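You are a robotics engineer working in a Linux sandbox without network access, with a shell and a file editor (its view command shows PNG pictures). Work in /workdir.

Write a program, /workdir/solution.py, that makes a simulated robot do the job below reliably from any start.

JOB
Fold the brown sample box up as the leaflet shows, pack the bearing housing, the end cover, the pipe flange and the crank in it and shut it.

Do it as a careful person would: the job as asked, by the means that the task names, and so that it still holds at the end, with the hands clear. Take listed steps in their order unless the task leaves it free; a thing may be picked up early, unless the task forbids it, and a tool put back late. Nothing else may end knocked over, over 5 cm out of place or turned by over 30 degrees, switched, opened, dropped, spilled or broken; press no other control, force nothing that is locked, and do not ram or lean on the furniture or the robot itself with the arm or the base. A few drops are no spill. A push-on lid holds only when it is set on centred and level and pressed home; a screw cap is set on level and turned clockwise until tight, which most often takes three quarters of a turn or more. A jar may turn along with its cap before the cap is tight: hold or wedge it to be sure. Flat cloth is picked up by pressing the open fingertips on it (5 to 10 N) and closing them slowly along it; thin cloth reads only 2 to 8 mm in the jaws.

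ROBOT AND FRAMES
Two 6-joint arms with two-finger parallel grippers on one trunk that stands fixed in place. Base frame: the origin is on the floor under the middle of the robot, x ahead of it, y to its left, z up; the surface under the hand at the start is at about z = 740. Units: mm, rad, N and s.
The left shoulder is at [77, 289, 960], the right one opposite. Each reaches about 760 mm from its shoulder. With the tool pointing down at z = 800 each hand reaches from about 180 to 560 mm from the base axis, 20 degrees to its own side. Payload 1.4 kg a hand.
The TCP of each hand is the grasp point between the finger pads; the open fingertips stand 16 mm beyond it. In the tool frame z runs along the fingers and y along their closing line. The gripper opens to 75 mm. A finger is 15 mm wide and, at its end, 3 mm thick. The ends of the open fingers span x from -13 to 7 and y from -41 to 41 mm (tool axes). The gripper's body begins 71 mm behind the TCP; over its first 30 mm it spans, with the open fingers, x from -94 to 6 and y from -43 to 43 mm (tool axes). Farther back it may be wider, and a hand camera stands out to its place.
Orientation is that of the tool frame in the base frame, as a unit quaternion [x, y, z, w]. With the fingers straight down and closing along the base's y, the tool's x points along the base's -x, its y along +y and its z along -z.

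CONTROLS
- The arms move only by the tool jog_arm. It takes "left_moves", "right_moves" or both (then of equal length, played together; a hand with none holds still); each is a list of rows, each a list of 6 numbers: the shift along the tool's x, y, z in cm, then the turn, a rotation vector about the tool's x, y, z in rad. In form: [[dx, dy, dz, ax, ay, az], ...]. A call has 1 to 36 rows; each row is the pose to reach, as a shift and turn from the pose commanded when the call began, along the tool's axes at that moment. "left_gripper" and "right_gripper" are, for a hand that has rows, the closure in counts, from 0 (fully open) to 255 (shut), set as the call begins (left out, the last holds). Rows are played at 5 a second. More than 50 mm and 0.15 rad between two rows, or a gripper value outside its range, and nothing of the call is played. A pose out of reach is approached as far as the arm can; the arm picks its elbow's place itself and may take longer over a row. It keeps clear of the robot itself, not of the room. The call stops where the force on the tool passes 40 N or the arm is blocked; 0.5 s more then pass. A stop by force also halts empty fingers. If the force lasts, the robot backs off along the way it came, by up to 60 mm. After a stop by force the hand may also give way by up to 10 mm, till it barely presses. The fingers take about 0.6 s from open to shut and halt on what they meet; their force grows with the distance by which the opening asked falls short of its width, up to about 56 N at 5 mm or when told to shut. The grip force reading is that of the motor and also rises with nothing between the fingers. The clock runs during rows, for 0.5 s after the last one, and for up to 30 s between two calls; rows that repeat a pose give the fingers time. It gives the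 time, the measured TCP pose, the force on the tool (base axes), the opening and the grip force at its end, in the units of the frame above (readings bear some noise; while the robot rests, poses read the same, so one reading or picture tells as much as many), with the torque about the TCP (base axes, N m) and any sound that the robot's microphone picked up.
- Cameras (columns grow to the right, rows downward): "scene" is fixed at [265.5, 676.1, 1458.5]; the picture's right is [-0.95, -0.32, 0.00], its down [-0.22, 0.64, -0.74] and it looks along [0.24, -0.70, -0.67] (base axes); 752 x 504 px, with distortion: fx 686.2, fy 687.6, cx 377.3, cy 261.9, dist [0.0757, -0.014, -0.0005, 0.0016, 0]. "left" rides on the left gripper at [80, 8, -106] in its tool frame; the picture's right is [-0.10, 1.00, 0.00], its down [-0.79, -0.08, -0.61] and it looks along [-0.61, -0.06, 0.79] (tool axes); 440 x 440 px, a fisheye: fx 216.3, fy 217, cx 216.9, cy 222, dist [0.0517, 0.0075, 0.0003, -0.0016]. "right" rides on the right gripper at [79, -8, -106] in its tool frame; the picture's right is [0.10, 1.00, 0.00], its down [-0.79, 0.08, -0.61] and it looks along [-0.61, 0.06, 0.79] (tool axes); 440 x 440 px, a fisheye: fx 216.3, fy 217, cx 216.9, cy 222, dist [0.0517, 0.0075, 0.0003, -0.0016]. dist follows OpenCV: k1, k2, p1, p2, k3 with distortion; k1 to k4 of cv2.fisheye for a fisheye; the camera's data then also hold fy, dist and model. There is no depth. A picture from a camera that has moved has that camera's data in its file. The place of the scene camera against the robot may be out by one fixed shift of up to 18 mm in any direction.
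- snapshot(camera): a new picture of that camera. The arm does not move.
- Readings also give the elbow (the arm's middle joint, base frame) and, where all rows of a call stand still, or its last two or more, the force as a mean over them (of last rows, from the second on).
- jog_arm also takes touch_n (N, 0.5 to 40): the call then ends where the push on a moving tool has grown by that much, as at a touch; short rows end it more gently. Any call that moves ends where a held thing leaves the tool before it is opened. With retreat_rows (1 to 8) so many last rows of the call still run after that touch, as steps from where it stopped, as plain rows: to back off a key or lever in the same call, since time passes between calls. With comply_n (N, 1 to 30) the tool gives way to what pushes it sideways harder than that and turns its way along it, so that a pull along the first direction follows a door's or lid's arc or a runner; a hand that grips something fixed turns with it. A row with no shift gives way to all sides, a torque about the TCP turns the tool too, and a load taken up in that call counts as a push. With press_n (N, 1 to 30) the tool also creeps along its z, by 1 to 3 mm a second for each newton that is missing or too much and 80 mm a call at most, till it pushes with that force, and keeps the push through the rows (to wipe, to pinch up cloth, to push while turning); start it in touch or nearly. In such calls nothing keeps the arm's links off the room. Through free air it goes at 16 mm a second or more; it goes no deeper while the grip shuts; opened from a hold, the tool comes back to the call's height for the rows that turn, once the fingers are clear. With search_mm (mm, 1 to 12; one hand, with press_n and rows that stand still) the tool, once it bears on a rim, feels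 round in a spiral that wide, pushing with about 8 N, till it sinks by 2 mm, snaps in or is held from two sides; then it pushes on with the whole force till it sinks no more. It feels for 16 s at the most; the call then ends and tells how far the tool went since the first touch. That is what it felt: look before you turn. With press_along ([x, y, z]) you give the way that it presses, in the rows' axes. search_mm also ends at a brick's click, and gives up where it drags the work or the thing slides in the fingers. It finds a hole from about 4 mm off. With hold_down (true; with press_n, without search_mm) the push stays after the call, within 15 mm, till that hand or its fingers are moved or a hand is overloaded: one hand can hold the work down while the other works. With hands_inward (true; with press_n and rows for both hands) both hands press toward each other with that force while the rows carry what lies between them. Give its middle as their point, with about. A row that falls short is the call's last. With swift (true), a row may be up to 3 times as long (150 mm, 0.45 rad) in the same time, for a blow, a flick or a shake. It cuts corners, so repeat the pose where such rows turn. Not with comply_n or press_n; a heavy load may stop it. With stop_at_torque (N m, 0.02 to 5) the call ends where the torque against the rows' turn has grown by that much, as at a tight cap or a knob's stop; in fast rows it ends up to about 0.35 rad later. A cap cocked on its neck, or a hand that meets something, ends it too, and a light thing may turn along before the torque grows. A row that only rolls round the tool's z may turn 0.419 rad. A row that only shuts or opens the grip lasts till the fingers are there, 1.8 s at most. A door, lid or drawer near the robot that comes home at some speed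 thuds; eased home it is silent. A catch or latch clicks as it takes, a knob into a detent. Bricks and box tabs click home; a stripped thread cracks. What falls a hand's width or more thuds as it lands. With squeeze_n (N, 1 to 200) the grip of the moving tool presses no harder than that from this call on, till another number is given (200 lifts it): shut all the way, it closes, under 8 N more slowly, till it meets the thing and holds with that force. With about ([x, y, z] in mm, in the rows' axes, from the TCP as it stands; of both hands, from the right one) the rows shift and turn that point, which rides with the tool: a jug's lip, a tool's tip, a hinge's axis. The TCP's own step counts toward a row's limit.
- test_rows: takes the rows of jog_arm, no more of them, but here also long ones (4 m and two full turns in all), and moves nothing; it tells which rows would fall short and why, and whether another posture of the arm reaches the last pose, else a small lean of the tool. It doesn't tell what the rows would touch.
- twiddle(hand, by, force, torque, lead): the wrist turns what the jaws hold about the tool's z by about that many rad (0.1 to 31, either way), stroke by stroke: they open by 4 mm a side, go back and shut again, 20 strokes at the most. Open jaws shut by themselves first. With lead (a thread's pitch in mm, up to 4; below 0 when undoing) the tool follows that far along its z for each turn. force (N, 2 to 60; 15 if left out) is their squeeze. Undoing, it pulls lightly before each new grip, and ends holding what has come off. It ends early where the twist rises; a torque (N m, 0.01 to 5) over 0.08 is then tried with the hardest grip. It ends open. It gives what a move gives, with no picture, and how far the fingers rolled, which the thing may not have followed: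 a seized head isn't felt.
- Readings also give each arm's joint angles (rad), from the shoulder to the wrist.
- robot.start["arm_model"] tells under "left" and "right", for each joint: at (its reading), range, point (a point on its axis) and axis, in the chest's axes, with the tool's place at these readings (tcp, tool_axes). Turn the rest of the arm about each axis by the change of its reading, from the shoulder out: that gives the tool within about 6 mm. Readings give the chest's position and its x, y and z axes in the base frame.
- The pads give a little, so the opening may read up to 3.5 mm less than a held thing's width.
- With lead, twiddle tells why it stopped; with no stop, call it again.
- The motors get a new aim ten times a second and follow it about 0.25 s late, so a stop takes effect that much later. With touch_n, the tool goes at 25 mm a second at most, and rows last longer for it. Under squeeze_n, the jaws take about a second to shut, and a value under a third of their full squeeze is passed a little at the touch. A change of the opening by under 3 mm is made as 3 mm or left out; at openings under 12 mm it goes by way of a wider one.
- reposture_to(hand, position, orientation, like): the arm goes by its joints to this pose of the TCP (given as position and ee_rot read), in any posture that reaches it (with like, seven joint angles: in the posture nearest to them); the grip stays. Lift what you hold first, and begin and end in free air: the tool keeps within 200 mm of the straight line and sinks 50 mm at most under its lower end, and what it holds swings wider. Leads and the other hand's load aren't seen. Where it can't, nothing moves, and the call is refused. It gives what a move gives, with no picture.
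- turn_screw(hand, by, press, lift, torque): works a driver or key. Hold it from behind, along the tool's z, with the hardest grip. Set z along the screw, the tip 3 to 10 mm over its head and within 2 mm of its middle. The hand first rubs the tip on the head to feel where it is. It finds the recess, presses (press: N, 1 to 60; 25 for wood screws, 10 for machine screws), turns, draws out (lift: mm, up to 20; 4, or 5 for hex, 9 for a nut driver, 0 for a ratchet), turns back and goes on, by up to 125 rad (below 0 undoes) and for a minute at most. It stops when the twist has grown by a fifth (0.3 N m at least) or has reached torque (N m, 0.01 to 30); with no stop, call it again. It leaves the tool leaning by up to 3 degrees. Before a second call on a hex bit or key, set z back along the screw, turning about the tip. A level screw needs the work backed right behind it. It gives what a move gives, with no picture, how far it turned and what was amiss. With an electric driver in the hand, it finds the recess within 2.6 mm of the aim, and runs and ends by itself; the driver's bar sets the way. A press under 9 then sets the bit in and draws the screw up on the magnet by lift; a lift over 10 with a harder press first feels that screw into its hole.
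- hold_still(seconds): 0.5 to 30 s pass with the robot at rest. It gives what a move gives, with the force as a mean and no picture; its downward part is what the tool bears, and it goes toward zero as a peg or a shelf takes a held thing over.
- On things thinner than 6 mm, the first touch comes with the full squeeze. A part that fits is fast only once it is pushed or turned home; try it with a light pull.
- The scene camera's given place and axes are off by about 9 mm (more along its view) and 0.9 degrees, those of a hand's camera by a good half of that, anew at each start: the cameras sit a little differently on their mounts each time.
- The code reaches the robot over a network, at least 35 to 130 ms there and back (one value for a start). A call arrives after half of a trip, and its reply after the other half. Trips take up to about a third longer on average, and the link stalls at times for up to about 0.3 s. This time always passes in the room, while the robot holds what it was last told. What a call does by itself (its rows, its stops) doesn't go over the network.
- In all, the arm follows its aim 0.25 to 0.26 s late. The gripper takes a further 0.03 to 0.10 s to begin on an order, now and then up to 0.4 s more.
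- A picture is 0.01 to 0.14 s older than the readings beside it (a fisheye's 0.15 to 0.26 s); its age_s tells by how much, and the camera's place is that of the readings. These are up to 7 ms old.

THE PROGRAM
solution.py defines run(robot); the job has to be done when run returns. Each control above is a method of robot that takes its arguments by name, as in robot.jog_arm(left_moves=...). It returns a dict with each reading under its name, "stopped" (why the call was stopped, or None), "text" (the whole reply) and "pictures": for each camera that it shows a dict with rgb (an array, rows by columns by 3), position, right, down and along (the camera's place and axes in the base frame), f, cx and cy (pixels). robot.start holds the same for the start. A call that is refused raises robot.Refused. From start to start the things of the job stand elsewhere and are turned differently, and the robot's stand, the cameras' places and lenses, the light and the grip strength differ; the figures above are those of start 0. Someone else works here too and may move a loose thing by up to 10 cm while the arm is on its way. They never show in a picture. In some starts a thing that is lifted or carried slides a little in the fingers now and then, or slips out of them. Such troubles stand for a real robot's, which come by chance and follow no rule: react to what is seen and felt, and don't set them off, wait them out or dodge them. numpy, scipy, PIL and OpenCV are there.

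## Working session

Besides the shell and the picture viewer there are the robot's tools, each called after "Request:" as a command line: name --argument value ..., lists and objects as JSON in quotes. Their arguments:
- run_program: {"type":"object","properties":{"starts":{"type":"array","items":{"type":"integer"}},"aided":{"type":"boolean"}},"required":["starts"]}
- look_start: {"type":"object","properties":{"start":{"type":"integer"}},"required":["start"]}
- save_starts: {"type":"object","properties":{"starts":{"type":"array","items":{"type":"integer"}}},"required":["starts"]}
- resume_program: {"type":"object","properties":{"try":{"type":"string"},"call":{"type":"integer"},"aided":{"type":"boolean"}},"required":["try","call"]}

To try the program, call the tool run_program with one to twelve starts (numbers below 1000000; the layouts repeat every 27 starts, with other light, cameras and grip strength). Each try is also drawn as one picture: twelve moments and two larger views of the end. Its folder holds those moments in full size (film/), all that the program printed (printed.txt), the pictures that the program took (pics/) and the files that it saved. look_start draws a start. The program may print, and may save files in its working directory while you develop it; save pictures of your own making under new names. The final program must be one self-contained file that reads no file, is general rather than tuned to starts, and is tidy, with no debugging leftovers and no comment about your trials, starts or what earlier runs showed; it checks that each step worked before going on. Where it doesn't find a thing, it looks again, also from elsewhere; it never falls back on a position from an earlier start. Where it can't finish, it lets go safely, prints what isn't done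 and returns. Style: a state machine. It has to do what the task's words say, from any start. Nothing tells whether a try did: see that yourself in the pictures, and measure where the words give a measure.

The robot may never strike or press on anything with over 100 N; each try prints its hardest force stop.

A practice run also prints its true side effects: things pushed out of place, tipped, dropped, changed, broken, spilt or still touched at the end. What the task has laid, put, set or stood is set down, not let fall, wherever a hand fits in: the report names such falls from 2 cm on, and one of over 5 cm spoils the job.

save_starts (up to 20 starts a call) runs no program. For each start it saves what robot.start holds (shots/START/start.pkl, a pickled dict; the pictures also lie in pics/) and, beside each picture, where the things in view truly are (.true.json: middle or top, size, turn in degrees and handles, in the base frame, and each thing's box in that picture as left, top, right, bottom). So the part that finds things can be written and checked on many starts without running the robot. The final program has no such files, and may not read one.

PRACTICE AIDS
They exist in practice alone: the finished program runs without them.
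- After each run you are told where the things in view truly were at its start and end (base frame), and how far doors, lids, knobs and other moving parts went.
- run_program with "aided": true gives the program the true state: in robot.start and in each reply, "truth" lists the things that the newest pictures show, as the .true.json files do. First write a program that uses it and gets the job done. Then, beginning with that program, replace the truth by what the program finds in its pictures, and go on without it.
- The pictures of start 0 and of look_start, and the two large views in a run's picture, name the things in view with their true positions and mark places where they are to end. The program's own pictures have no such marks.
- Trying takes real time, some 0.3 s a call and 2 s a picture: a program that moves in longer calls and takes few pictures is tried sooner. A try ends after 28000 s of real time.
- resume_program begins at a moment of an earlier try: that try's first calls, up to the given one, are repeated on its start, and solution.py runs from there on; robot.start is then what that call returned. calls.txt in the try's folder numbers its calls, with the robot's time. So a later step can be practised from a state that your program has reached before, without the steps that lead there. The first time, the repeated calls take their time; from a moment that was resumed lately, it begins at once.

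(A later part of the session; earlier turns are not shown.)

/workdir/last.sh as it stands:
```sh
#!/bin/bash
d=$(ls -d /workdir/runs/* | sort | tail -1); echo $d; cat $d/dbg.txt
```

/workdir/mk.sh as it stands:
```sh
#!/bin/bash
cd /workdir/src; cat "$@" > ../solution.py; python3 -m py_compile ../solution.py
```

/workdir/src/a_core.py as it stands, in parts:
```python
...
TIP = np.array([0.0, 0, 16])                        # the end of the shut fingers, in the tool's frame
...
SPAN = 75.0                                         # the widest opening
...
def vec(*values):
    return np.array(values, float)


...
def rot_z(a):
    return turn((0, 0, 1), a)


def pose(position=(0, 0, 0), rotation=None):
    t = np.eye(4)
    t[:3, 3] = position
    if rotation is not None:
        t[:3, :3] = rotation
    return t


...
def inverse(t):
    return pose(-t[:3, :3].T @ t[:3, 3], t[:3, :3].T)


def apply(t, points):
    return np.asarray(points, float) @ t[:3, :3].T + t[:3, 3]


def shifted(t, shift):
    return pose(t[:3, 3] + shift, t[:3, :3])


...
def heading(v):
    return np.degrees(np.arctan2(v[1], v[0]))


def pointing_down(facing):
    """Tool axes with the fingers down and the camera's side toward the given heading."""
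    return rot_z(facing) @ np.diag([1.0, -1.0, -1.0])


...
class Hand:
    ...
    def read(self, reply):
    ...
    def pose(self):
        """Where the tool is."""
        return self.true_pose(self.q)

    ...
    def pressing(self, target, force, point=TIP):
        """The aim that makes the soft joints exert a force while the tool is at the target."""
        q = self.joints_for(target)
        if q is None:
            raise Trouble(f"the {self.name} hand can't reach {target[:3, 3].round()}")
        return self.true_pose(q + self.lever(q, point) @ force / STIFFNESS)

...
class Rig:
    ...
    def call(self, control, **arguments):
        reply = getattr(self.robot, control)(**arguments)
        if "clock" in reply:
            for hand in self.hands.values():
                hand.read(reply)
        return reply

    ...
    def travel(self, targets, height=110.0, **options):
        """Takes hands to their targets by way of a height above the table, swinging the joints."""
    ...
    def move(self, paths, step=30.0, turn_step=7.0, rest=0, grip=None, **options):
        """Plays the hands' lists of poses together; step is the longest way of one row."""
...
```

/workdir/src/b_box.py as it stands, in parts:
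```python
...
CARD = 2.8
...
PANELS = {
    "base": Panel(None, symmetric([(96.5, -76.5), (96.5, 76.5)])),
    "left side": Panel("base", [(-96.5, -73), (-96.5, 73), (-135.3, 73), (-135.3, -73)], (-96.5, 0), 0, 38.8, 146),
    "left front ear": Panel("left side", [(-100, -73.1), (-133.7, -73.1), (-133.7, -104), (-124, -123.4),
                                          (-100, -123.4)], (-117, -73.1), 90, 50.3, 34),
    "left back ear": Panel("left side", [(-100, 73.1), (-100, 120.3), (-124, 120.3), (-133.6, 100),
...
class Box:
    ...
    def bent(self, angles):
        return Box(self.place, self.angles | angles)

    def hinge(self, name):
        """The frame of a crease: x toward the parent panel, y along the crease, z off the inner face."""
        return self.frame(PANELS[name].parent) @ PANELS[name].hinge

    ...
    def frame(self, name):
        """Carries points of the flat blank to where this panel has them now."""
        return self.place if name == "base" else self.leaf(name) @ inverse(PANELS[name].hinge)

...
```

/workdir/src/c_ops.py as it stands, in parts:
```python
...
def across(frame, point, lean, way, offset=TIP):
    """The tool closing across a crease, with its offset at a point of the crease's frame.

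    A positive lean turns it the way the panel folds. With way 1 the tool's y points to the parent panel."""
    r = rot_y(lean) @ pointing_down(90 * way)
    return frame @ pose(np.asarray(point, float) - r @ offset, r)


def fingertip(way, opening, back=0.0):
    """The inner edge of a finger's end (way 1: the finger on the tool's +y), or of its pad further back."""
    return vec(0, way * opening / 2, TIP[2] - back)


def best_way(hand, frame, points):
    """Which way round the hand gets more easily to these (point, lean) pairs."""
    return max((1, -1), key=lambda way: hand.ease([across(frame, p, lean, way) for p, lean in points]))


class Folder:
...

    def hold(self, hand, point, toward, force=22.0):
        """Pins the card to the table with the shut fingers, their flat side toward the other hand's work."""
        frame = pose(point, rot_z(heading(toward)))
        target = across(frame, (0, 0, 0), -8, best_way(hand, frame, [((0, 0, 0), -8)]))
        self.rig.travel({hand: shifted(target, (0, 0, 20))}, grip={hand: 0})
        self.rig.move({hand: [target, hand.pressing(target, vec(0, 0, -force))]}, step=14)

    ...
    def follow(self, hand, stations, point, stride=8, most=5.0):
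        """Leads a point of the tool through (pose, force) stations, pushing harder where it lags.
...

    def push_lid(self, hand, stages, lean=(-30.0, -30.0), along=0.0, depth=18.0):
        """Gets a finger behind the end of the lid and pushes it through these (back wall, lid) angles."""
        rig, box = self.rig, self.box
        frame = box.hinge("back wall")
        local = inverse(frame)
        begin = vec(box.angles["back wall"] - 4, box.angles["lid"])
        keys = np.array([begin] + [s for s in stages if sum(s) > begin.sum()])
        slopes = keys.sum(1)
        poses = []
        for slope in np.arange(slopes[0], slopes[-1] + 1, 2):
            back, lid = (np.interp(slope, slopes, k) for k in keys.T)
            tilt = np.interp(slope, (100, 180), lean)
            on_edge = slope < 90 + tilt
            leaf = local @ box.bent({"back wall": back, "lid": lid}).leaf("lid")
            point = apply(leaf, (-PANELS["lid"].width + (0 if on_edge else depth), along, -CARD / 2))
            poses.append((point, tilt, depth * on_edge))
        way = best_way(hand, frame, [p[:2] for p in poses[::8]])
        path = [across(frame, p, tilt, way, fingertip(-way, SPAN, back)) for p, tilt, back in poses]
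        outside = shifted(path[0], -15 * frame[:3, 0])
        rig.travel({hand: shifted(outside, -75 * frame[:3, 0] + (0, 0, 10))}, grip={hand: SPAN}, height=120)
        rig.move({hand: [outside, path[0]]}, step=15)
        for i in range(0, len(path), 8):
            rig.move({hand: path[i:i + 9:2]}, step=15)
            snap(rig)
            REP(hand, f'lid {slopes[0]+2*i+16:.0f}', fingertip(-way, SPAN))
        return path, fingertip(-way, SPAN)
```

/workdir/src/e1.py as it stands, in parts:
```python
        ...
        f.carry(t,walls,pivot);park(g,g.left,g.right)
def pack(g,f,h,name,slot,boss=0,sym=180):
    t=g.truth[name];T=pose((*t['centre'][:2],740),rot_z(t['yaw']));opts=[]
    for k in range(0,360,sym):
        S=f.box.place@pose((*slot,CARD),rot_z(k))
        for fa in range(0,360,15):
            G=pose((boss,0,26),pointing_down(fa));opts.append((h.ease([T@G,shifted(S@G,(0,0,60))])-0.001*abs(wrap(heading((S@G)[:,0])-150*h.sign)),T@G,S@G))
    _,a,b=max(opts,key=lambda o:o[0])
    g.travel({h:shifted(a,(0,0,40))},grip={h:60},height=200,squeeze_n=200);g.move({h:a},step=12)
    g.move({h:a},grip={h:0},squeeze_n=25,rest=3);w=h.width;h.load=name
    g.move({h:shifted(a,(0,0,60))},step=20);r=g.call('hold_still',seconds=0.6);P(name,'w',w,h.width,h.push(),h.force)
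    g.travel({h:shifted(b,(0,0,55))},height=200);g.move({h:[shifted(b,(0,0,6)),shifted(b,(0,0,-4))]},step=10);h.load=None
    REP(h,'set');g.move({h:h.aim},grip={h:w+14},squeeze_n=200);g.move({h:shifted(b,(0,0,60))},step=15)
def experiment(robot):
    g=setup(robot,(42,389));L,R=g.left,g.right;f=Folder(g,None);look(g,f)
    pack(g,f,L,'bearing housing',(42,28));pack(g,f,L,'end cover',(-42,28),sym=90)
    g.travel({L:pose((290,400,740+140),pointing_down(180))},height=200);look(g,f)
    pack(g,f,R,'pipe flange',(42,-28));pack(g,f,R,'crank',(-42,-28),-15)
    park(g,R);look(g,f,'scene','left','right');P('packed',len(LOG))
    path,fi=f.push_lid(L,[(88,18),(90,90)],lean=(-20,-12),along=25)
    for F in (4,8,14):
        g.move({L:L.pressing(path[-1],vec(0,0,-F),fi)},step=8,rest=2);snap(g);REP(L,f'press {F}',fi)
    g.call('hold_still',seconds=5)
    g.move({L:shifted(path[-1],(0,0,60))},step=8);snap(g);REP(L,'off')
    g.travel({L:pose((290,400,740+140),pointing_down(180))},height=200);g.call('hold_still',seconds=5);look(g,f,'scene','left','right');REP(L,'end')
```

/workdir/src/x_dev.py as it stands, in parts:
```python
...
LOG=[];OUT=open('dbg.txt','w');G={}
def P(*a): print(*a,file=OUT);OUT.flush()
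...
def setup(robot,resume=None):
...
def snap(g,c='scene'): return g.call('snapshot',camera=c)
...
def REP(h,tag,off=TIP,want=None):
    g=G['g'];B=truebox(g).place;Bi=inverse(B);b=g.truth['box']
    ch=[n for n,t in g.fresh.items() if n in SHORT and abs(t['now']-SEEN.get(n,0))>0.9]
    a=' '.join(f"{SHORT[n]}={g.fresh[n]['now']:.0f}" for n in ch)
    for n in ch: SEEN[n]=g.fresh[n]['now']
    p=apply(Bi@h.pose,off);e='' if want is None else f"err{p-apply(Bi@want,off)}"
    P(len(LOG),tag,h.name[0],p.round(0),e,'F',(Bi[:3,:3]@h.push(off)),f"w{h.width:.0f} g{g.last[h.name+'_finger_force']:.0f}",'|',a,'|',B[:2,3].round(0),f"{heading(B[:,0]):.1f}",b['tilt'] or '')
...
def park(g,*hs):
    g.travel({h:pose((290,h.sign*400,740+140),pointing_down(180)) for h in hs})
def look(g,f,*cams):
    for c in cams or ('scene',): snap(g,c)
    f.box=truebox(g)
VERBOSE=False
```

View /workdir/v/a.png

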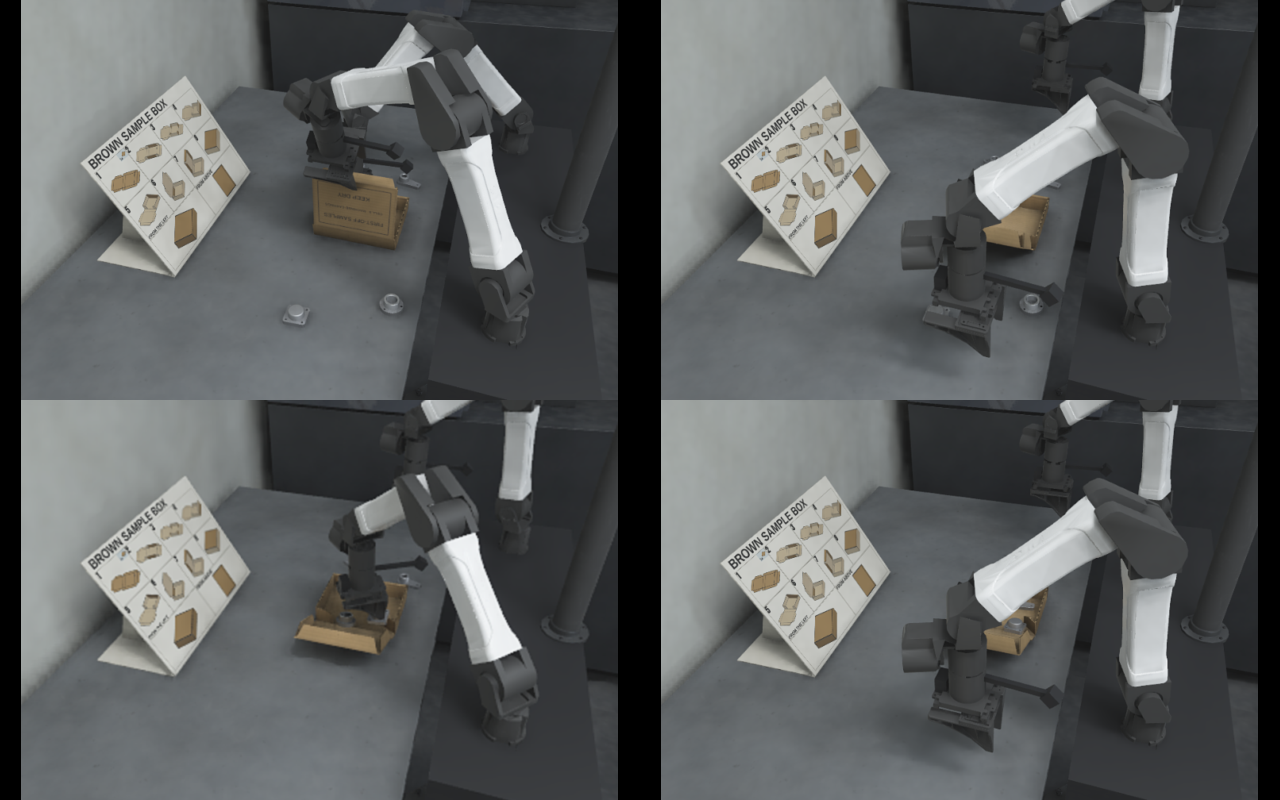

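```bash
cd /workdir; python3 - <<'E'
s=open('src/e1.py').read()
i=s.index('def experiment')
s=s[:i]+'''def experiment(robot):
    g=setup(robot,(42,389));L,R=g.left,g.right;f=Folder(g,None);look(g,f)
    pack(g,f,R,'pipe flange',(42,-28));pack(g,f,R,'crank',(-42,-28),-15)
    park(g,R);look(g,f);P('packed',len(LOG))
    path,fi=f.push_lid(L,[(88,18),(90,90)],lean=(-30,-15),along=0)
    for F in (4,8,14):
        g.move({L:L.pressing(path[-1],vec(0,0,-F),fi)},step=8,rest=2);snap(g);REP(L,f'press {F}',fi)
    g.call('hold_still',seconds=5)
    g.move({L:shifted(path[-1],(0,0,60))},step=8);snap(g);REP(L,'off')
    g.travel({L:pose((290,200,740+140),pointing_down(180))},height=200);g.call('hold_still',seconds=5);look(g,f,'scene','left','right');REP(L,'end')
'''
open('src/e1.py','w').write(s)
E
./mk.sh a_core.py b_box.py c_ops.py x_dev.py e1.py
```

```text
(no output)
```

Request:
resume_program --try "042_start3" --call 389 --aided true

```text
start 3: the program ran to its end; ended at 774 s after 56 calls; force stops 0; side effects: none; picture: runs/044_start3/film.png
truly, at the start (base frame, mm): brown sample box middle [411.0, -25.0, 741.0], turned -83.0 degrees; bearing housing middle [277.0, 190.0, 751.0], turned -87.0 degrees; brown sample box inside top [413.0, -25.0, 743.0], turned -83.0 degrees; end cover middle [433.0, 278.0, 751.0], turned 3.0 degrees; pipe flange middle [459.0, -294.0, 752.0], turned -11.0 degrees; crank middle [296.0, -242.0, 751.0], turned 163.0 degrees; brown sample box right front ear middle [330.0, -153.0, 741.0], turned to 0.0 degrees (shut 90.0, open 0.0); brown sample box wall top middle [293.0, -40.0, 741.0], turned to 0.0 degrees (shut 90.0, open 0.0); brown sample box inner wall middle [271.0, -43.0, 741.0], turned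 to 0.0 degrees (shut 90.0, open 0.0); brown sample box front wall middle [316.0, -38.0, 741.0], turned to -0.0 degrees (shut 90.0, open 0.0); brown sample box right side middle [426.0, -140.0, 741.0], turned to 0.0 degrees (shut 90.0, open 0.0); brown sample box left front ear middle [299.0, 77.0, 741.0], turned to 0.0 degrees (shut 90.0, open 0.0); brown sample box left side middle [396.0, 90.0, 741.0], turned to 0.0 degrees (shut 90.0, open 0.0); brown sample box right back ear middle [521.0, -127.0, 741.0], turned to 0.0 degrees (shut 90.0, open 0.0); brown sample box back wall middle [507.0, -12.0, 741.0], turned to -0.0 degrees (shut 90.0, open 0.0); brown sample box left back ear middle [491.0, 102.0, 741.0], turned to 0.0 degrees (shut 90.0, open 0.0)
truly, at the end (base frame, mm): brown sample box middle [376.0, -109.0, 741.0], turned 0.0 degrees; bearing housing middle [258.0, 198.0, 751.0], turned -90.0 degrees; brown sample box inside top [376.0, -108.0, 743.0], turned 0.0 degrees; end cover middle [433.0, 278.0, 751.0], turned 3.0 degrees; pipe flange middle [419.0, -137.0, 755.0], turned -1.0 degrees; crank middle [333.0, -134.0, 754.0], turned -1.0 degrees; brown sample box lid flap middle [377.0, 87.0, 875.0], turned to 102.6 degrees (shut 90.0, open 0.0); brown sample box left lid wing middle [288.0, 41.0, 830.0], turned to 102.1 degrees (shut 90.0, open 0.0); brown sample box lid middle [377.0, 48.0, 817.0], turned to 0.1 degrees (shut 90.0, open 0.0); brown sample box right lid wing middle [467.0, 39.0, 830.0], turned to 98.7 degrees (shut 90.0, open 0.0); brown sample box wall top middle [375.0, -183.0, 781.0], turned to 82.0 degrees (shut 90.0, open 0.0); brown sample box front wall middle [375.0, -186.0, 761.0], turned to 89.3 degrees (shut 90.0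, open 0.0); brown sample box left back ear middle [302.0, -35.0, 761.0], turned to 88.9 degrees (shut 90.0, open 0.0); brown sample box back wall middle [377.0, -18.0, 755.0], turned to 43.2 degrees (shut 90.0, open 0.0); brown sample box inner wall middle [375.0, -179.0, 762.0], turned to 96.9 degrees (shut 90.0, open 0.0); brown sample box right back ear middle [451.0, -34.0, 761.0], turned to 83.9 degrees (shut 90.0, open 0.0)
truly, parts that move: brown sample box right front ear turns from 90 (shut) to 0 (open) degrees: 0 at the start, 0 to 0 on the way, 0 at the end; brown sample box wall top turns from 90 (shut) to 0 (open) degrees: 0 at the start, 0 to 82 on the way, 82 at the end; brown sample box inner wall turns from 90 (shut) to 0 (open) degrees: 0 at the start, 0 to 96.9 on the way, 96.9 at the end; brown sample box front wall turns from 90 (shut) to 0 (open) degrees: -0 at the start, -0 to 89.3 on the way, 89.3 at the end; brown sample box right side turns from 90 (shut) to 0 (open) degrees: 0 at the start, 0 to 88.3 on the way, 88.3 at the end; brown sample box left front ear turns from 90 (shut) to 0 (open) degrees: 0 at the start, 0 to 0 on the way, 0 at the end; brown sample box left side turns from 90 (shut) to 0 (open) degrees: 0 at the start, 0 to 90.2 on the way, 89.8 at the end; brown sample box right back ear turns from 90 (shut) to 0 (open) degrees: 0 at the start, 0 to 83.9 on the way, 83.9 at the end
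```

```bash
cd /workdir; ./last.sh
```

```text
/workdir/runs/044_start3
pipe flange w 25.2 25.2 [-0.3 -0.4  2.1] [-0.  -0.  -1.2]
397 set r [ 43. -28.  15.]  F [ 0.2  0.6 -2.3] w25 g23 | I=97 RS=88 T=82 F=89 RB=84 B=41 LS=90 LB=89 RW=99 | [378. -52.] -0.7 
crank w 25.2 25.2 [-0.2 -0.6  3.3] [ 0.6  0.2 -1.8]
407 set r [-57. -26.  15.]  F [ 1.  -0.3 -3.9] w25 g23 | LW=102 | [378. -52.] -0.7 
packed 411
415 lid 53 l [  2. 236. 124.]  F [-0.   1.5  2.3] w75 g0 | FL=103 B=43 | [ 376. -109.] -0.4 
417 lid 69 l [  3. 196. 149.]  F [-0.2  1.4  1.6] w75 g0 |  | [ 376. -109.] -0.3 
419 lid 85 l [  3. 155. 161.]  F [-0.2  1.3  1. ] w75 g0 |  | [ 376. -109.] -0.3 
421 lid 101 l [  2. 113. 162.]  F [-0.1  1.1  0.8] w75 g0 |  | [ 376. -109.] -0.3 
423 lid 117 l [  2.  77. 151.]  F [-0.3  1.1  0.4] w75 g0 |  | [ 376. -109.] -0.3 
425 lid 133 l [  3.  47. 133.]  F [ 0.2  0.4 -0.1] w75 g0 |  | [ 376. -109.] -0.3 
427 lid 149 l [  2.  24. 108.]  F [ 0.2  0.3 -0.3] w75 g0 |  | [ 376. -109.] -0.3 
429 lid 165 l [ 2. 10. 75.]  F [ 0.3  0.3 -0.6] w75 g0 |  | [ 376. -109.] -0.3 
431 lid 181 l [ 2.  4. 50.]  F [ 0.5 -0.1 -0.6] w75 g0 |  | [ 376. -109.] -0.3 
433 press 4 l [-0. 11. 31.]  F [ 0.7 -0.2 -1. ] w75 g0 |  | [ 376. -109.] -0.3 
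435 press 8 l [-6. 19. 13.]  F [0.5 0.7 0.4] w75 g0 |  | [ 376. -109.] -0.3 
437 press 14 l [-6. 25.  3.]  F [ 0.3  0.6 -2.9] w74 g0 |  | [ 376. -109.] -0.3 
440 off l [  2. -30. 113.]  F [0.2 0.4 0.2] w75 g0 |  | [ 376. -109.] -0.3 
445 end l [-86. 306. 124.]  F [-0.   0.6 -0.1] w75 g0 |  | [ 376. -109.] -0.4 
```

```bash
cd /workdir; python3 - <<'E'
s=open('src/e1.py').read()
s=s.replace("def pack(g,f,h,name,slot,boss=0,sym=180):","def pack(g,f,h,name,slot,boss=0,sym=180,fix=None):")
s=s.replace("    g.travel({h:shifted(a,(0,0,40))},grip","    if fix: a=pose(a[:3,3],pointing_down(fix))\n    g.travel({h:shifted(a,(0,0,40))},grip")
s=s.replace("g.move({h:a},step=12)\n","g.move({h:a},step=12);REP(h,'down')\n")
s=s.replace("    g.travel({h:shifted(b,(0,0,55))},height=200);","    REP(h,'up');g.travel({h:shifted(b,(0,0,55))},height=200);REP(h,'over');")
s=s.replace("    pack(g,f,R,'pipe flange'","    pack(g,f,L,'bearing housing',(42,28),fix=245);pack(g,f,L,'end cover',(-42,28),sym=90)\n    g.travel({L:pose((290,300,740+140),pointing_down(180))},height=200);look(g,f)\n    pack(g,f,R,'pipe flange'")
open('src/e1.py','w').write(s)
E
./mk.sh a_core.py b_box.py c_ops.py x_dev.py e1.py
```

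```text
(no output)
```

Request:
resume_program --try "042_start3" --call 389 --aided true

```text
start 3: the program ran to its end; ended at 818 s after 76 calls; force stops 0; side effects: none; picture: runs/045_start3/film.png
truly, at the start (base frame, mm): brown sample box middle [411.0, -25.0, 741.0], turned -83.0 degrees; bearing housing middle [277.0, 190.0, 751.0], turned -87.0 degrees; brown sample box inside top [413.0, -25.0, 743.0], turned -83.0 degrees; end cover middle [433.0, 278.0, 751.0], turned 3.0 degrees; pipe flange middle [459.0, -294.0, 752.0], turned -11.0 degrees; crank middle [296.0, -242.0, 751.0], turned 163.0 degrees; brown sample box right front ear middle [330.0, -153.0, 741.0], turned to 0.0 degrees (shut 90.0, open 0.0); brown sample box wall top middle [293.0, -40.0, 741.0], turned to 0.0 degrees (shut 90.0, open 0.0); brown sample box inner wall middle [271.0, -43.0, 741.0], turned to 0.0 degrees (shut 90.0, open 0.0); brown sample box front wall middle [316.0, -38.0, 741.0], turned to -0.0 degrees (shut 90.0, open 0.0); brown sample box right side middle [426.0, -140.0, 741.0], turned to 0.0 degrees (shut 90.0, open 0.0); brown sample box left front ear middle [299.0, 77.0, 741.0], turned to 0.0 degrees (shut 90.0, open 0.0); brown sample box left side middle [396.0, 90.0, 741.0], turned to 0.0 degrees (shut 90.0, open 0.0); brown sample box right back ear middle [521.0, -127.0, 741.0], turned to 0.0 degrees (shut 90.0, open 0.0); brown sample box back wall middle [507.0, -12.0, 741.0], turned to -0.0 degrees (shut 90.0, open 0.0); brown sample box left back ear middle [491.0, 102.0, 741.0], turned to 0.0 degrees (shut 90.0, open 0.0)
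truly, at the end (base frame, mm): brown sample box middle [376.0, -103.0, 741.0], turned -1.0 degrees; bearing housing middle [422.0, -75.0, 754.0], turned -110.0 degrees; brown sample box inside top [376.0, -101.0, 743.0], turned -1.0 degrees; end cover middle [336.0, -72.0, 754.0], turned -2.0 degrees; pipe flange middle [418.0, -131.0, 755.0], turned -1.0 degrees; crank middle [333.0, -126.0, 754.0], turned -1.0 degrees; brown sample box lid flap middle [379.0, 92.0, 876.0], turned to 102.6 degrees (shut 90.0, open 0.0); brown sample box left lid wing middle [289.0, 47.0, 830.0], turned to 102.1 degrees (shut 90.0, open 0.0); brown sample box lid middle [378.0, 54.0, 818.0], turned to 0.5 degrees (shut 90.0, open 0.0); brown sample box right lid wing middle [468.0, 44.0, 830.0], turned to 98.7 degrees (shut 90.0, open 0.0); brown sample box left back ear middle [303.0, -28.0, 761.0], turned to 88.9 degrees (shut 90.0, open 0.0); brown sample box back wall middle [377.0, -12.0, 755.0], turned to 43.4 degrees (shut 90.0, open 0.0); brown sample box wall top middle [375.0, -176.0, 781.0], turned to 82.0 degrees (shut 90.0, open 0.0); brown sample box front wall middle [375.0, -180.0, 761.0], turned to 89.3 degrees (shut 90.0, open 0.0); brown sample box inner wall middle [375.0, -173.0, 762.0], turned to 96.9 degrees (shut 90.0, open 0.0); brown sample box right back ear middle [452.0, -28.0, 761.0], turned to 83.9 degrees (shut 90.0, open 0.0)
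truly, parts that move: brown sample box right front ear turns from 90 (shut) to 0 (open) degrees: 0 at the start, 0 to 0 on the way, 0 at the end; brown sample box wall top turns from 90 (shut) to 0 (open) degrees: 0 at the start, 0 to 82 on the way, 82 at the end; brown sample box inner wall turns from 90 (shut) to 0 (open) degrees: 0 at the start, 0 to 96.9 on the way, 96.9 at the end; brown sample box front wall turns from 90 (shut) to 0 (open) degrees: -0 at the start, -0 to 89.3 on the way, 89.3 at the end; brown sample box right side turns from 90 (shut) to 0 (open) degrees: 0 at the start, 0 to 88.3 on the way, 88.3 at the end; brown sample box left front ear turns from 90 (shut) to 0 (open) degrees: 0 at the start, 0 to 0 on the way, 0 at the end; brown sample box left side turns from 90 (shut) to 0 (open) degrees: 0 at the start, 0 to 90.2 on the way, 89.7 at the end; brown sample box right back ear turns from 90 (shut) to 0 (open) degrees: 0 at the start, 0 to 83.9 on the way, 83.9 at the end
```

```bash
cd /workdir; ./last.sh
```

```text
/workdir/runs/045_start3
392 down l [-122.  244.   10.]  F [0.1 1.5 3.5] w60 g0 | LW=102 FL=91 LB=89 B=41 RW=99 LS=90 RB=84 T=82 F=89 | [378. -52.] -0.8 
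bearing housing w 46.8 46.8 [0.1 2.3 6.9] [-0.3 -0.5 -1.8]
395 up l [-125.  246.   65.]  F [0.1 2.3 6.9] w47 g24 |  | [378. -52.] -0.8 
396 over l [42. 25. 67.]  F [0.2 0.4 0.4] w47 g24 | RS=88 I=97 | [378. -52.] -0.7 
397 set l [44. 24. 10.]  F [ 0.3  0.1 -0.5] w47 g25 |  | [378. -52.] -0.7 
401 down l [ 51. 327.   9.]  F [0.  0.7 0.8] w61 g0 |  | [378. -52.] -0.7 
end cover w 32.3 32.3 [0.1 1.  4.3] [-1.4  0.5 -1.6]
404 up l [ 49. 327.  62.]  F [0.1 1.  4.3] w32 g22 |  | [378. -52.] -0.7 
405 over l [-43.  28.  68.]  F [0.1 0.4 0.1] w32 g22 |  | [378. -52.] -0.7 
406 set l [-42.  25.  12.]  F [ 0.2 -0.1 -1.2] w32 g23 |  | [378. -52.] -0.7 
412 down r [  84. -241.   12.]  F [-0.1  0.1 -0.6] w60 g0 |  | [378. -52.] -0.6 
pipe flange w 25.2 25.2 [-0.1 -0.4  2.5] [-0.8 -0.7 -1.4]
415 up r [  80. -241.   64.]  F [-0.1 -0.4  2.5] w25 g23 |  | [378. -52.] -0.6 
416 over r [ 40. -29.  64.]  F [-0.3 -0.3  1.6] w25 g23 |  | [378. -52.] -0.7 
417 set r [ 42. -28.  13.]  F [ 0.2  0.5 -1.3] w25 g23 |  | [378. -52.] -0.7 
421 down r [ -65. -195.   11.]  F [-0.1  0.1 -0. ] w60 g0 |  | [378. -52.] -0.6 
crank w 25.2 25.2 [-0.4 -0.6  2.9] [ 0.1  0.3 -1.4]
424 up r [ -68. -196.   67.]  F [-0.4 -0.6  2.9] w25 g26 |  | [378. -52.] -0.6 
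426 over r [-59. -28.  68.]  F [ 0.2 -0.2 -0.4] w25 g26 |  | [378. -52.] -0.7 
427 set r [-57. -26.  14.]  F [ 0.9 -0.2 -3.2] w25 g26 |  | [378. -52.] -0.7 
packed 431
435 lid 53 l [  1. 229. 122.]  F [-0.2  1.8  2.9] w75 g0 | FL=103 B=44 | [ 376. -103.] -0.6 
437 lid 69 l [  4. 190. 150.]  F [-0.2  0.9  0.7] w75 g0 |  | [ 376. -103.] -0.6 
439 lid 85 l [  2. 148. 162.]  F [-0.2  1.3  0.7] w75 g0 |  | [ 376. -103.] -0.6 
441 lid 101 l [  1. 106. 162.]  F [-0.2  1.3  0.9] w75 g0 |  | [ 376. -103.] -0.6 
443 lid 117 l [  2.  71. 153.]  F [ 0.   0.4 -0.4] w75 g0 |  | [ 376. -103.] -0.6 
445 lid 133 l [  2.  41. 134.]  F [ 0.1  0.5 -0.4] w75 g0 |  | [ 376. -103.] -0.7 
447 lid 149 l [  1.  17. 107.]  F [ 0.1  0.6 -0.1] w75 g0 |  | [ 376. -103.] -0.7 
449 lid 165 l [ 2.  3. 76.]  F [ 0.1  0.4 -0.5] w75 g0 |  | [ 376. -103.] -0.7 
451 lid 181 l [ 3. -2. 50.]  F [ 0.3  0.3 -0.7] w75 g0 |  | [ 376. -103.] -0.7 
453 press 4 l [-1.  5. 32.]  F [ 0.2  0.2 -0.7] w75 g0 |  | [ 376. -103.] -0.7 
455 press 8 l [-5. 13. 14.]  F [0.3 0.6 0.2] w75 g0 |  | [ 376. -103.] -0.7 
457 press 14 l [-7. 19.  3.]  F [ 0.2  0.6 -2.9] w75 g0 |  | [ 376. -103.] -0.7 
460 off l [  2. -37. 113.]  F [ 0.3 -0.1  0.1] w75 g0 |  | [ 376. -103.] -0.7 
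465 end l [-86. 295. 124.]  F [-0.1  1.   0.6] w75 g0 |  | [ 376. -103.] -0.7 
```

```bash
cd /workdir; python3 - <<'E'
s=open('src/c_ops.py').read()
s=s.replace("rig.travel({hand: shifted(outside, -75 * frame[:3, 0] + (0, 0, 10))}, grip={hand: SPAN}, height=120)","rig.travel({hand: outside @ pose((0, 0, -40))}, grip={hand: SPAN}, height=200)")
s=s.replace("        rig.move({hand: [outside, path[0]]}, step=15)\n","        rig.move({hand: [outside, path[0]]}, step=15)\n        REP(hand,'at lid',fingertip(-way, SPAN))\n")
open('src/c_ops.py','w').write(s)
s=open('src/e1.py').read()
i=s.index("    pack(g,f,L,'bearing");j=s.index("    path,fi=")
s=(s[:i]+s[j:]).replace("(42,389)","(45,431)")
open('src/e1.py','w').write(s)
E
./mk.sh a_core.py b_box.py c_ops.py x_dev.py e1.py
```

```text
(no output)
```

Request:
resume_program --try "045_start3" --call 431 --aided true

```text
start 3: the program ran to its end; ended at 818 s after 35 calls; force stops 0; side effects: none; picture: runs/046_start3/film.png
truly, at the start (base frame, mm): brown sample box middle [411.0, -25.0, 741.0], turned -83.0 degrees; bearing housing middle [277.0, 190.0, 751.0], turned -87.0 degrees; brown sample box inside top [413.0, -25.0, 743.0], turned -83.0 degrees; end cover middle [433.0, 278.0, 751.0], turned 3.0 degrees; pipe flange middle [459.0, -294.0, 752.0], turned -11.0 degrees; crank middle [296.0, -242.0, 751.0], turned 163.0 degrees; brown sample box right front ear middle [330.0, -153.0, 741.0], turned to 0.0 degrees (shut 90.0, open 0.0); brown sample box wall top middle [293.0, -40.0, 741.0], turned to 0.0 degrees (shut 90.0, open 0.0); brown sample box inner wall middle [271.0, -43.0, 741.0], turned to 0.0 degrees (shut 90.0, open 0.0); brown sample box front wall middle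 [316.0, -38.0, 741.0], turned to -0.0 degrees (shut 90.0, open 0.0); brown sample box right side middle [426.0, -140.0, 741.0], turned to 0.0 degrees (shut 90.0, open 0.0); brown sample box left front ear middle [299.0, 77.0, 741.0], turned to 0.0 degrees (shut 90.0, open 0.0); brown sample box left side middle [396.0, 90.0, 741.0], turned to 0.0 degrees (shut 90.0, open 0.0); brown sample box right back ear middle [521.0, -127.0, 741.0], turned to 0.0 degrees (shut 90.0, open 0.0); brown sample box back wall middle [507.0, -12.0, 741.0], turned to -0.0 degrees (shut 90.0, open 0.0); brown sample box left back ear middle [491.0, 102.0, 741.0], turned to 0.0 degrees (shut 90.0, open 0.0)
truly, at the end (base frame, mm): brown sample box middle [378.0, -173.0, 741.0], turned -2.0 degrees; bearing housing middle [424.0, -142.0, 754.0], turned -111.0 degrees; brown sample box inside top [378.0, -171.0, 743.0], turned -2.0 degrees; end cover middle [339.0, -138.0, 754.0], turned -3.0 degrees; pipe flange middle [420.0, -200.0, 755.0], turned -2.0 degrees; crank middle [334.0, -195.0, 754.0], turned -2.0 degrees; brown sample box wall top middle [376.0, -246.0, 781.0], turned to 82.0 degrees (shut 90.0, open 0.0); brown sample box lid flap middle [383.0, 15.0, 885.0], turned to 94.2 degrees (shut 90.0, open 0.0); brown sample box front wall middle [376.0, -250.0, 761.0], turned to 89.3 degrees (shut 90.0, open 0.0); brown sample box inner wall middle [376.0, -243.0, 762.0], turned to 96.9 degrees (shut 90.0, open 0.0); brown sample box left lid wing middle [293.0, -27.0, 834.0], turned to 102.1 degrees (shut 90.0, open 0.0); brown sample box lid middle [382.0, -21.0, 822.0], turned to 3.5 degrees (shut 90.0, open 0.0); brown sample box left side middle [282.0, -170.0, 761.0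], turned to 89.7 degrees (shut 90.0, open 0.0); brown sample box right lid wing middle [472.0, -32.0, 834.0], turned to 98.7 degrees (shut 90.0, open 0.0); brown sample box right side middle [475.0, -176.0, 761.0], turned to 88.4 degrees (shut 90.0, open 0.0); brown sample box left back ear middle [306.0, -97.0, 761.0], turned to 88.9 degrees (shut 90.0, open 0.0)
truly, parts that move: brown sample box right front ear turns from 90 (shut) to 0 (open) degrees: 0 at the start, 0 to 0 on the way, 0 at the end; brown sample box wall top turns from 90 (shut) to 0 (open) degrees: 0 at the start, 0 to 82 on the way, 82 at the end; brown sample box inner wall turns from 90 (shut) to 0 (open) degrees: 0 at the start, 0 to 96.9 on the way, 96.9 at the end; brown sample box front wall turns from 90 (shut) to 0 (open) degrees: -0 at the start, -0 to 89.3 on the way, 89.3 at the end; brown sample box right side turns from 90 (shut) to 0 (open) degrees: 0 at the start, 0 to 88.4 on the way, 88.4 at the end; brown sample box left front ear turns from 90 (shut) to 0 (open) degrees: 0 at the start, 0 to 0 on the way, 0 at the end; brown sample box left side turns from 90 (shut) to 0 (open) degrees: 0 at the start, 0 to 90.2 on the way, 89.7 at the end; brown sample box right back ear turns from 90 (shut) to 0 (open) degrees: 0 at the start, 0 to 90.1 on the way, 89.1 at the end
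```

```bash
cd /workdir; ./last.sh
```

```text
/workdir/runs/046_start3
434 at lid l [  1. 210.  93.]  F [-0.2  1.3  1.5] w75 g0 | FL=91 LW=102 RW=99 B=41 RB=84 LB=89 LS=90 RS=88 T=82 | [378. -52.] -0.7 
436 lid 53 l [ -0. 178. 123.]  F [-0.1  1.7  3. ] w75 g0 | B=51 RB=85 | [378. -52.] -0.7 
438 lid 69 l [  1. 141. 148.]  F [-0.2  0.8  1.1] w75 g0 | L=3 B=64 RB=87 | [378. -52.] -0.7 
440 lid 85 l [  1. 101. 161.]  F [-0.   0.3  0.9] w75 g0 | L=4 B=78 RB=88 | [378. -52.] -0.7 
442 lid 101 l [  0.  59. 161.]  F [-0.2  0.3  0.4] w75 g0 | L=8 B=91 LB=90 RB=90 I=97 | [378. -52.] -0.8 
444 lid 117 l [  0.  60. 154.]  F [-0.1 -0.  -0.9] w75 g0 |  | [377. -90.] -1.5 
446 lid 133 l [  0.  53. 137.]  F [ 0.2 -0.7 -1.8] w75 g0 | L=12 | [ 377. -112.] -1.6 
448 lid 149 l [  0.  69. 112.]  F [ 0.  -0.6 -1.9] w75 g0 | L=8 B=88 | [ 376. -149.] -1.2 
450 lid 165 l [ 2. 64. 88.]  F [ 0.1 -1.1 -4.3] w75 g0 | L=13 B=91 | [ 377. -162.] -1.2 
452 lid 181 l [ 2. 61. 85.]  F [  0.4  -3.3 -10.9] w75 g0 | L=15 FL=92 | [ 378. -163.] -1.5 
454 press 4 l [ 3. 61. 84.]  F [  0.4  -3.4 -15.5] w75 g0 |  | [ 378. -163.] -1.3 
456 press 8 l [ 3. 61. 82.]  F [  0.5  -3.5 -19.1] w75 g0 |  | [ 378. -163.] -1.7 
458 press 14 l [ 4. 62. 80.]  F [  0.3  -3.4 -24.4] w75 g0 | FL=94 | [ 378. -164.] -1.5 
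461 off l [ -1.  35. 111.]  F [ 0.3 -0.6  0.5] w75 g0 | L=8 B=86 RB=89 | [ 377. -170.] -1.0 
466 end l [-100.  365.  122.]  F [0.4 1.1 2.2] w75 g0 | F=89 L=4 LB=89 | [ 378. -173.] -1.8 
```

```bash
cd /workdir; python3 - <<'E'
s=open('src/c_ops.py').read()
s=s.replace("def hold(self, hand, point, toward, force=22.0):","def hold(self, hand, point, toward, force=22.0, lean=-8.0):")
s=s.replace("target = across(frame, (0, 0, 0), -8, best_way(hand, frame, [((0, 0, 0), -8)]))","target = across(frame, (0, 0, 0), lean, best_way(hand, frame, [((0, 0, 0), lean)]))")
i=s.index("    def push_lid")
s=s[:i]+'''    def push_lid(self, hand, stages, lean=(-40.0, -30.0), along=0.0, depth=20.0):
        """Gets the shut fingers behind the end of the lid and pushes it through these (back wall, lid) angles."""
        rig, box = self.rig, self.box
        frame = box.hinge("back wall")
        local = inverse(frame)
        begin = vec(box.angles["back wall"] - 4, box.angles["lid"])
        keys = np.array([begin] + [s for s in stages if sum(s) > begin.sum()])
        slopes = keys.sum(1)
        contacts = []
        for slope in np.arange(slopes[0], slopes[-1] + 1, 3):
            back, lid = (np.interp(slope, slopes, k) for k in keys.T)
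            tilt = np.interp(slope, (100, 180), lean)
            on_edge = slope < 98 + tilt
            leaf = box.bent({"back wall": back, "lid": lid}).leaf("lid")
            point = apply(local @ leaf, (-PANELS["lid"].width + (0 if on_edge else depth), along, -CARD / 2))
            contacts.append((point, tilt, depth * on_edge, leaf[:3, 2] * np.interp(slope, (85, 110), (0.8, 1.8))))
        way = best_way(hand, frame, [c[:2] for c in contacts[::6]])
        stations = [(across(frame, point, tilt, way, fingertip(way, 6 + back / 3, back)), force)
                    for point, tilt, back, force in contacts]
        outside = shifted(stations[0][0], -15 * frame[:3, 0])
        rig.travel({hand: outside @ pose((0, 0, -40))}, grip={hand: 0}, height=200)
        rig.move({hand: [outside, stations[0][0]]}, step=15)
        REP(hand,'at lid')
        self.follow(hand, stations, TIP, stride=5, most=2)
        return stations[-1][0]
'''
open('src/c_ops.py','w').write(s)
s=open('src/e1.py').read()
i=s.index('def experiment')
s=s[:i]+'''def experiment(robot):
    global VERBOSE;VERBOSE=True
    g=setup(robot,(45,431));L,R=g.left,g.right;f=Folder(g,None);look(g,f)
    f.hold(R,f.box.point(-20,-85,0),f.box.place[:3,1],8,-25);REP(R,'brace')
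    end=f.push_lid(L,[(88,8),(90,90)])
    for F in (4,8,14):
        g.move({L:L.pressing(end,vec(0,0,-F))},step=8,rest=2);snap(g);REP(L,f'press {F}')
    g.call('hold_still',seconds=5)
    g.move({L:shifted(end,(0,0,60))},step=8);snap(g);REP(L,'off')
    g.move({R:shifted(R.pose,(0,-20,60))})
    g.travel({L:pose((250,200,740+140),pointing_down(180))},height=200);g.call('hold_still',seconds=5);look(g,f,'scene','left','right');REP(L,'end')
'''
open('src/e1.py','w').write(s)
E
./mk.sh a_core.py b_box.py c_ops.py x_dev.py e1.py
```

```text
(no output)
```

Request:
resume_program --try "045_start3" --call 431 --aided true

```text
start 3: the program ran to its end; ended at 831 s after 33 calls; force stops 0; side effects: none; picture: runs/047_start3/film.png
truly, at the start (base frame, mm): brown sample box middle [411.0, -25.0, 741.0], turned -83.0 degrees; bearing housing middle [277.0, 190.0, 751.0], turned -87.0 degrees; brown sample box inside top [413.0, -25.0, 743.0], turned -83.0 degrees; end cover middle [433.0, 278.0, 751.0], turned 3.0 degrees; pipe flange middle [459.0, -294.0, 752.0], turned -11.0 degrees; crank middle [296.0, -242.0, 751.0], turned 163.0 degrees; brown sample box right front ear middle [330.0, -153.0, 741.0], turned to 0.0 degrees (shut 90.0, open 0.0); brown sample box wall top middle [293.0, -40.0, 741.0], turned to 0.0 degrees (shut 90.0, open 0.0); brown sample box inner wall middle [271.0, -43.0, 741.0], turned to 0.0 degrees (shut 90.0, open 0.0); brown sample box front wall middle [316.0, -38.0, 741.0], turned to -0.0 degrees (shut 90.0, open 0.0); brown sample box right side middle [426.0, -140.0, 741.0], turned to 0.0 degrees (shut 90.0, open 0.0); brown sample box left front ear middle [299.0, 77.0, 741.0], turned to 0.0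 degrees (shut 90.0, open 0.0); brown sample box left side middle [396.0, 90.0, 741.0], turned to 0.0 degrees (shut 90.0, open 0.0); brown sample box right back ear middle [521.0, -127.0, 741.0], turned to 0.0 degrees (shut 90.0, open 0.0); brown sample box back wall middle [507.0, -12.0, 741.0], turned to -0.0 degrees (shut 90.0, open 0.0); brown sample box left back ear middle [491.0, 102.0, 741.0], turned to 0.0 degrees (shut 90.0, open 0.0)
truly, at the end (base frame, mm): brown sample box middle [378.0, -60.0, 741.0], turned -1.0 degrees; bearing housing middle [424.0, -34.0, 754.0], turned -111.0 degrees; brown sample box inside top [378.0, -58.0, 743.0], turned -1.0 degrees; end cover middle [339.0, -31.0, 754.0], turned -2.0 degrees; pipe flange middle [420.0, -91.0, 755.0], turned -1.0 degrees; crank middle [335.0, -85.0, 754.0], turned -1.0 degrees; brown sample box wall top middle [376.0, -134.0, 781.0], turned to 83.4 degrees (shut 90.0, open 0.0); brown sample box front wall middle [376.0, -137.0, 761.0], turned to 89.2 degrees (shut 90.0, open 0.0); brown sample box inner wall middle [376.0, -130.0, 762.0], turned to 95.5 degrees (shut 90.0, open 0.0); brown sample box left side middle [282.0, -58.0, 761.0], turned to 89.7 degrees (shut 90.0, open 0.0); brown sample box right side middle [475.0, -62.0, 761.0], turned to 88.4 degrees (shut 90.0, open 0.0); brown sample box left lid wing middle [291.0, 29.0, 845.0], turned to 102.1 degrees (shut 90.0, open 0.0); brown sample box left back ear middle [306.0, 15.0, 761.0], turned to 88.9 degrees (shut 90.0, open 0.0); brown sample box back wall middle [380.0, 30.0, 756.0], turned to 48.6 degrees (shut 90.0, open 0.0); brown sample box lid middle [381.0, 41.0, 842.0], turned to 42.7 degrees (shut 90.0, open 0.0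); brown sample box right back ear middle [455.0, 13.0, 761.0], turned to 84.8 degrees (shut 90.0, open 0.0)
truly, parts that move: brown sample box right front ear turns from 90 (shut) to 0 (open) degrees: 0 at the start, 0 to 0 on the way, 0 at the end; brown sample box wall top turns from 90 (shut) to 0 (open) degrees: 0 at the start, 0 to 83.4 on the way, 83.4 at the end; brown sample box inner wall turns from 90 (shut) to 0 (open) degrees: 0 at the start, 0 to 96.9 on the way, 95.5 at the end; brown sample box front wall turns from 90 (shut) to 0 (open) degrees: -0 at the start, -0 to 89.3 on the way, 89.2 at the end; brown sample box right side turns from 90 (shut) to 0 (open) degrees: 0 at the start, 0 to 88.4 on the way, 88.4 at the end; brown sample box left front ear turns from 90 (shut) to 0 (open) degrees: 0 at the start, 0 to 0 on the way, 0 at the end; brown sample box left side turns from 90 (shut) to 0 (open) degrees: 0 at the start, 0 to 89.7 on the way, 89.7 at the end; brown sample box right back ear turns from 90 (shut) to 0 (open) degrees: 0 at the start, 0 to 84.8 on the way, 84.8 at the end
```

```bash
cd /workdir; ./last.sh
```

```text
/workdir/runs/047_start3
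434 brace r [-19. -89.  -2.]  F [-0.2  0.8 -7.7] w0 g40 | F=89 I=97 T=82 LS=90 RS=88 FL=91 LB=89 B=41 RB=84 LW=102 | [378. -52.] -0.7 
436 at lid l [  3. 214.  89.]  F [-0.6  0.9  0.6] w0 g35 | RW=99 | [378. -52.] -0.7 
437 follow 6/5/47 extra 0.0 l [ -0. 175. 125.] err[-0.9 -7.9  1.3] F [-0.2  1.9  2. ] w0 g35 | L=1 B=52 | [378. -52.] -0.7 
438 follow 11/11/47 extra -1.4 l [ -1. 135. 147.] err[-1.6 -2.9 -3.2] F [-0.1  1.9  1.9] w0 g35 | L=3 B=67 | [378. -52.] -0.7 
439 follow 16/16/47 extra -1.7 l [ -1. 100. 157.] err[-1.6  1.7 -3.2] F [-0.2  0.5  0.4] w0 g35 | L=5 B=79 | [378. -52.] -0.7 
440 follow 21/21/47 extra -1.3 l [ -1.  60. 157.] err[-0.9  0.2 -3.3] F [-0.1  0.   0. ] w0 g35 | L=8 B=91 | [378. -52.] -0.7 
441 follow 26/26/47 extra -1.4 l [ -2.  39. 145.] err[-1.3  2.3 -6.3] F [ 0.1 -0.7 -0.7] w0 g35 | L=20 | [378. -60.] -1.3 
442 follow 31/31/47 extra -1.5 l [ -1.  10. 129.] err[-1.4  1.  -5.5] F [ 0.3 -0.5 -0.7] w0 g35 | L=37 | [378. -60.] -1.3 
443 follow 36/36/47 extra -2.0 l [ -2. -12. 107.] err[-2.   0.8 -3.9] F [ 0.1  0.1 -0.7] w0 g35 | L=53 | [378. -60.] -1.3 
444 follow 41/41/47 extra -2.0 l [ -2. -27.  80.] err[-1.9  1.1 -2.3] F [ 0.4 -0.7 -1.1] w0 g35 | L=70 | [378. -60.] -1.3 
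445 follow 44/46/47 extra -2.0 l [ -2. -31.  66.] err[-2.1  4.6 14.9] F [ 0.9 -4.7 -7. ] w0 g35 | L=76 | [378. -60.] -1.3 
446 follow 44/47/47 extra 1.1 l [ -1. -31.  64.] err[-1.6  5.  19.6] F [  0.9  -5.7 -11.3] w0 g35 |  | [378. -60.] -1.3 
447 follow 44/47/47 extra 2.0 l [ -1. -31.  64.] err[-1.8  5.7 19.3] F [  1.3  -6.6 -12.9] w0 g35 |  | [378. -60.] -1.3 
448 follow 44/47/47 extra 2.0 l [ -1. -31.  64.] err[-1.4  5.6 19.2] F [  1.   -6.2 -13. ] w0 g35 |  | [378. -60.] -1.3 
449 follow 44/47/47 extra 2.0 l [ -2. -31.  64.] err[-1.6  5.7 19.1] F [  1.   -6.2 -13. ] w0 g35 |  | [378. -60.] -1.3 
451 press 4 l [ -1. -31.  65.]  F [  1.1  -6.1 -12. ] w0 g35 |  | [378. -60.] -1.3 
453 press 8 l [ -1. -31.  64.]  F [  1.   -5.9 -15.6] w0 g36 |  | [378. -60.] -1.3 
455 press 14 l [ -2. -30.  61.]  F [  0.8  -5.3 -20.7] w0 g35 |  | [378. -60.] -1.3 
458 off l [ -1. -37.  98.]  F [0.5 0.4 1.2] w0 g35 | I=96 T=83 L=66 B=88 | [378. -60.] -1.5 
464 end l [-134.  253.  124.]  F [0.2 0.9 0.7] w0 g35 | B=49 L=43 RB=85 | [378. -60.] -1.3 
```

```bash
cd /workdir; python3 - <<'E'
s=open('src/e1.py').read()
i=s.index('def experiment')
s=s[:i]+'''def experiment(robot):
    global VERBOSE;VERBOSE=True
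    g=setup(robot,(47,444));L,R=g.left,g.right;f=Folder(g,None);look(g,f);b=f.box
    def at(h,y,z,x,lean): 
        fr=pose(b.point(x,y,z),rot_z(heading(b.place[:3,1])*1+(0 if h is R else 180)))
        return across(fr,(0,0,0),lean,best_way(h,fr,[((0,0,0),lean)]))
    g.move({R:[at(R,-92,10,-20,-25),at(R,-92,56,-20,-40),at(R,-72,58,-20,-40)]},step=15);REP(R,'up');REP(L,'l')
    g.move({R:R.pressing(at(R,-60,58,-20,-40),vec(0,1,0))},step=10);snap(g);REP(R,'in');REP(L,'l')
    g.move({L:L.pressing(at(L,-33,62,0,-30),vec(0,0,-2))},step=10);snap(g);REP(L,'down')
    g.move({R:at(R,-100,60,-20,-40)},step=15);snap(g);REP(R,'out')
    end=at(L,-42,43,0,-25)
    for F in (1,4,8,14):
        g.move({L:L.pressing(end,vec(0,0,-F))},step=8,rest=2);snap(g);REP(L,f'press {F}')
    g.call('hold_still',seconds=5)
    g.move({L:shifted(end,(0,0,60))},step=8);snap(g);REP(L,'off')
    g.travel({L:pose((250,200,740+140),pointing_down(180))},height=200);g.call('hold_still',seconds=15);look(g,f,'scene','left','right');REP(L,'end')
'''
open('src/e1.py','w').write(s)
E
./mk.sh a_core.py b_box.py c_ops.py x_dev.py e1.py
```

```text
(no output)
```

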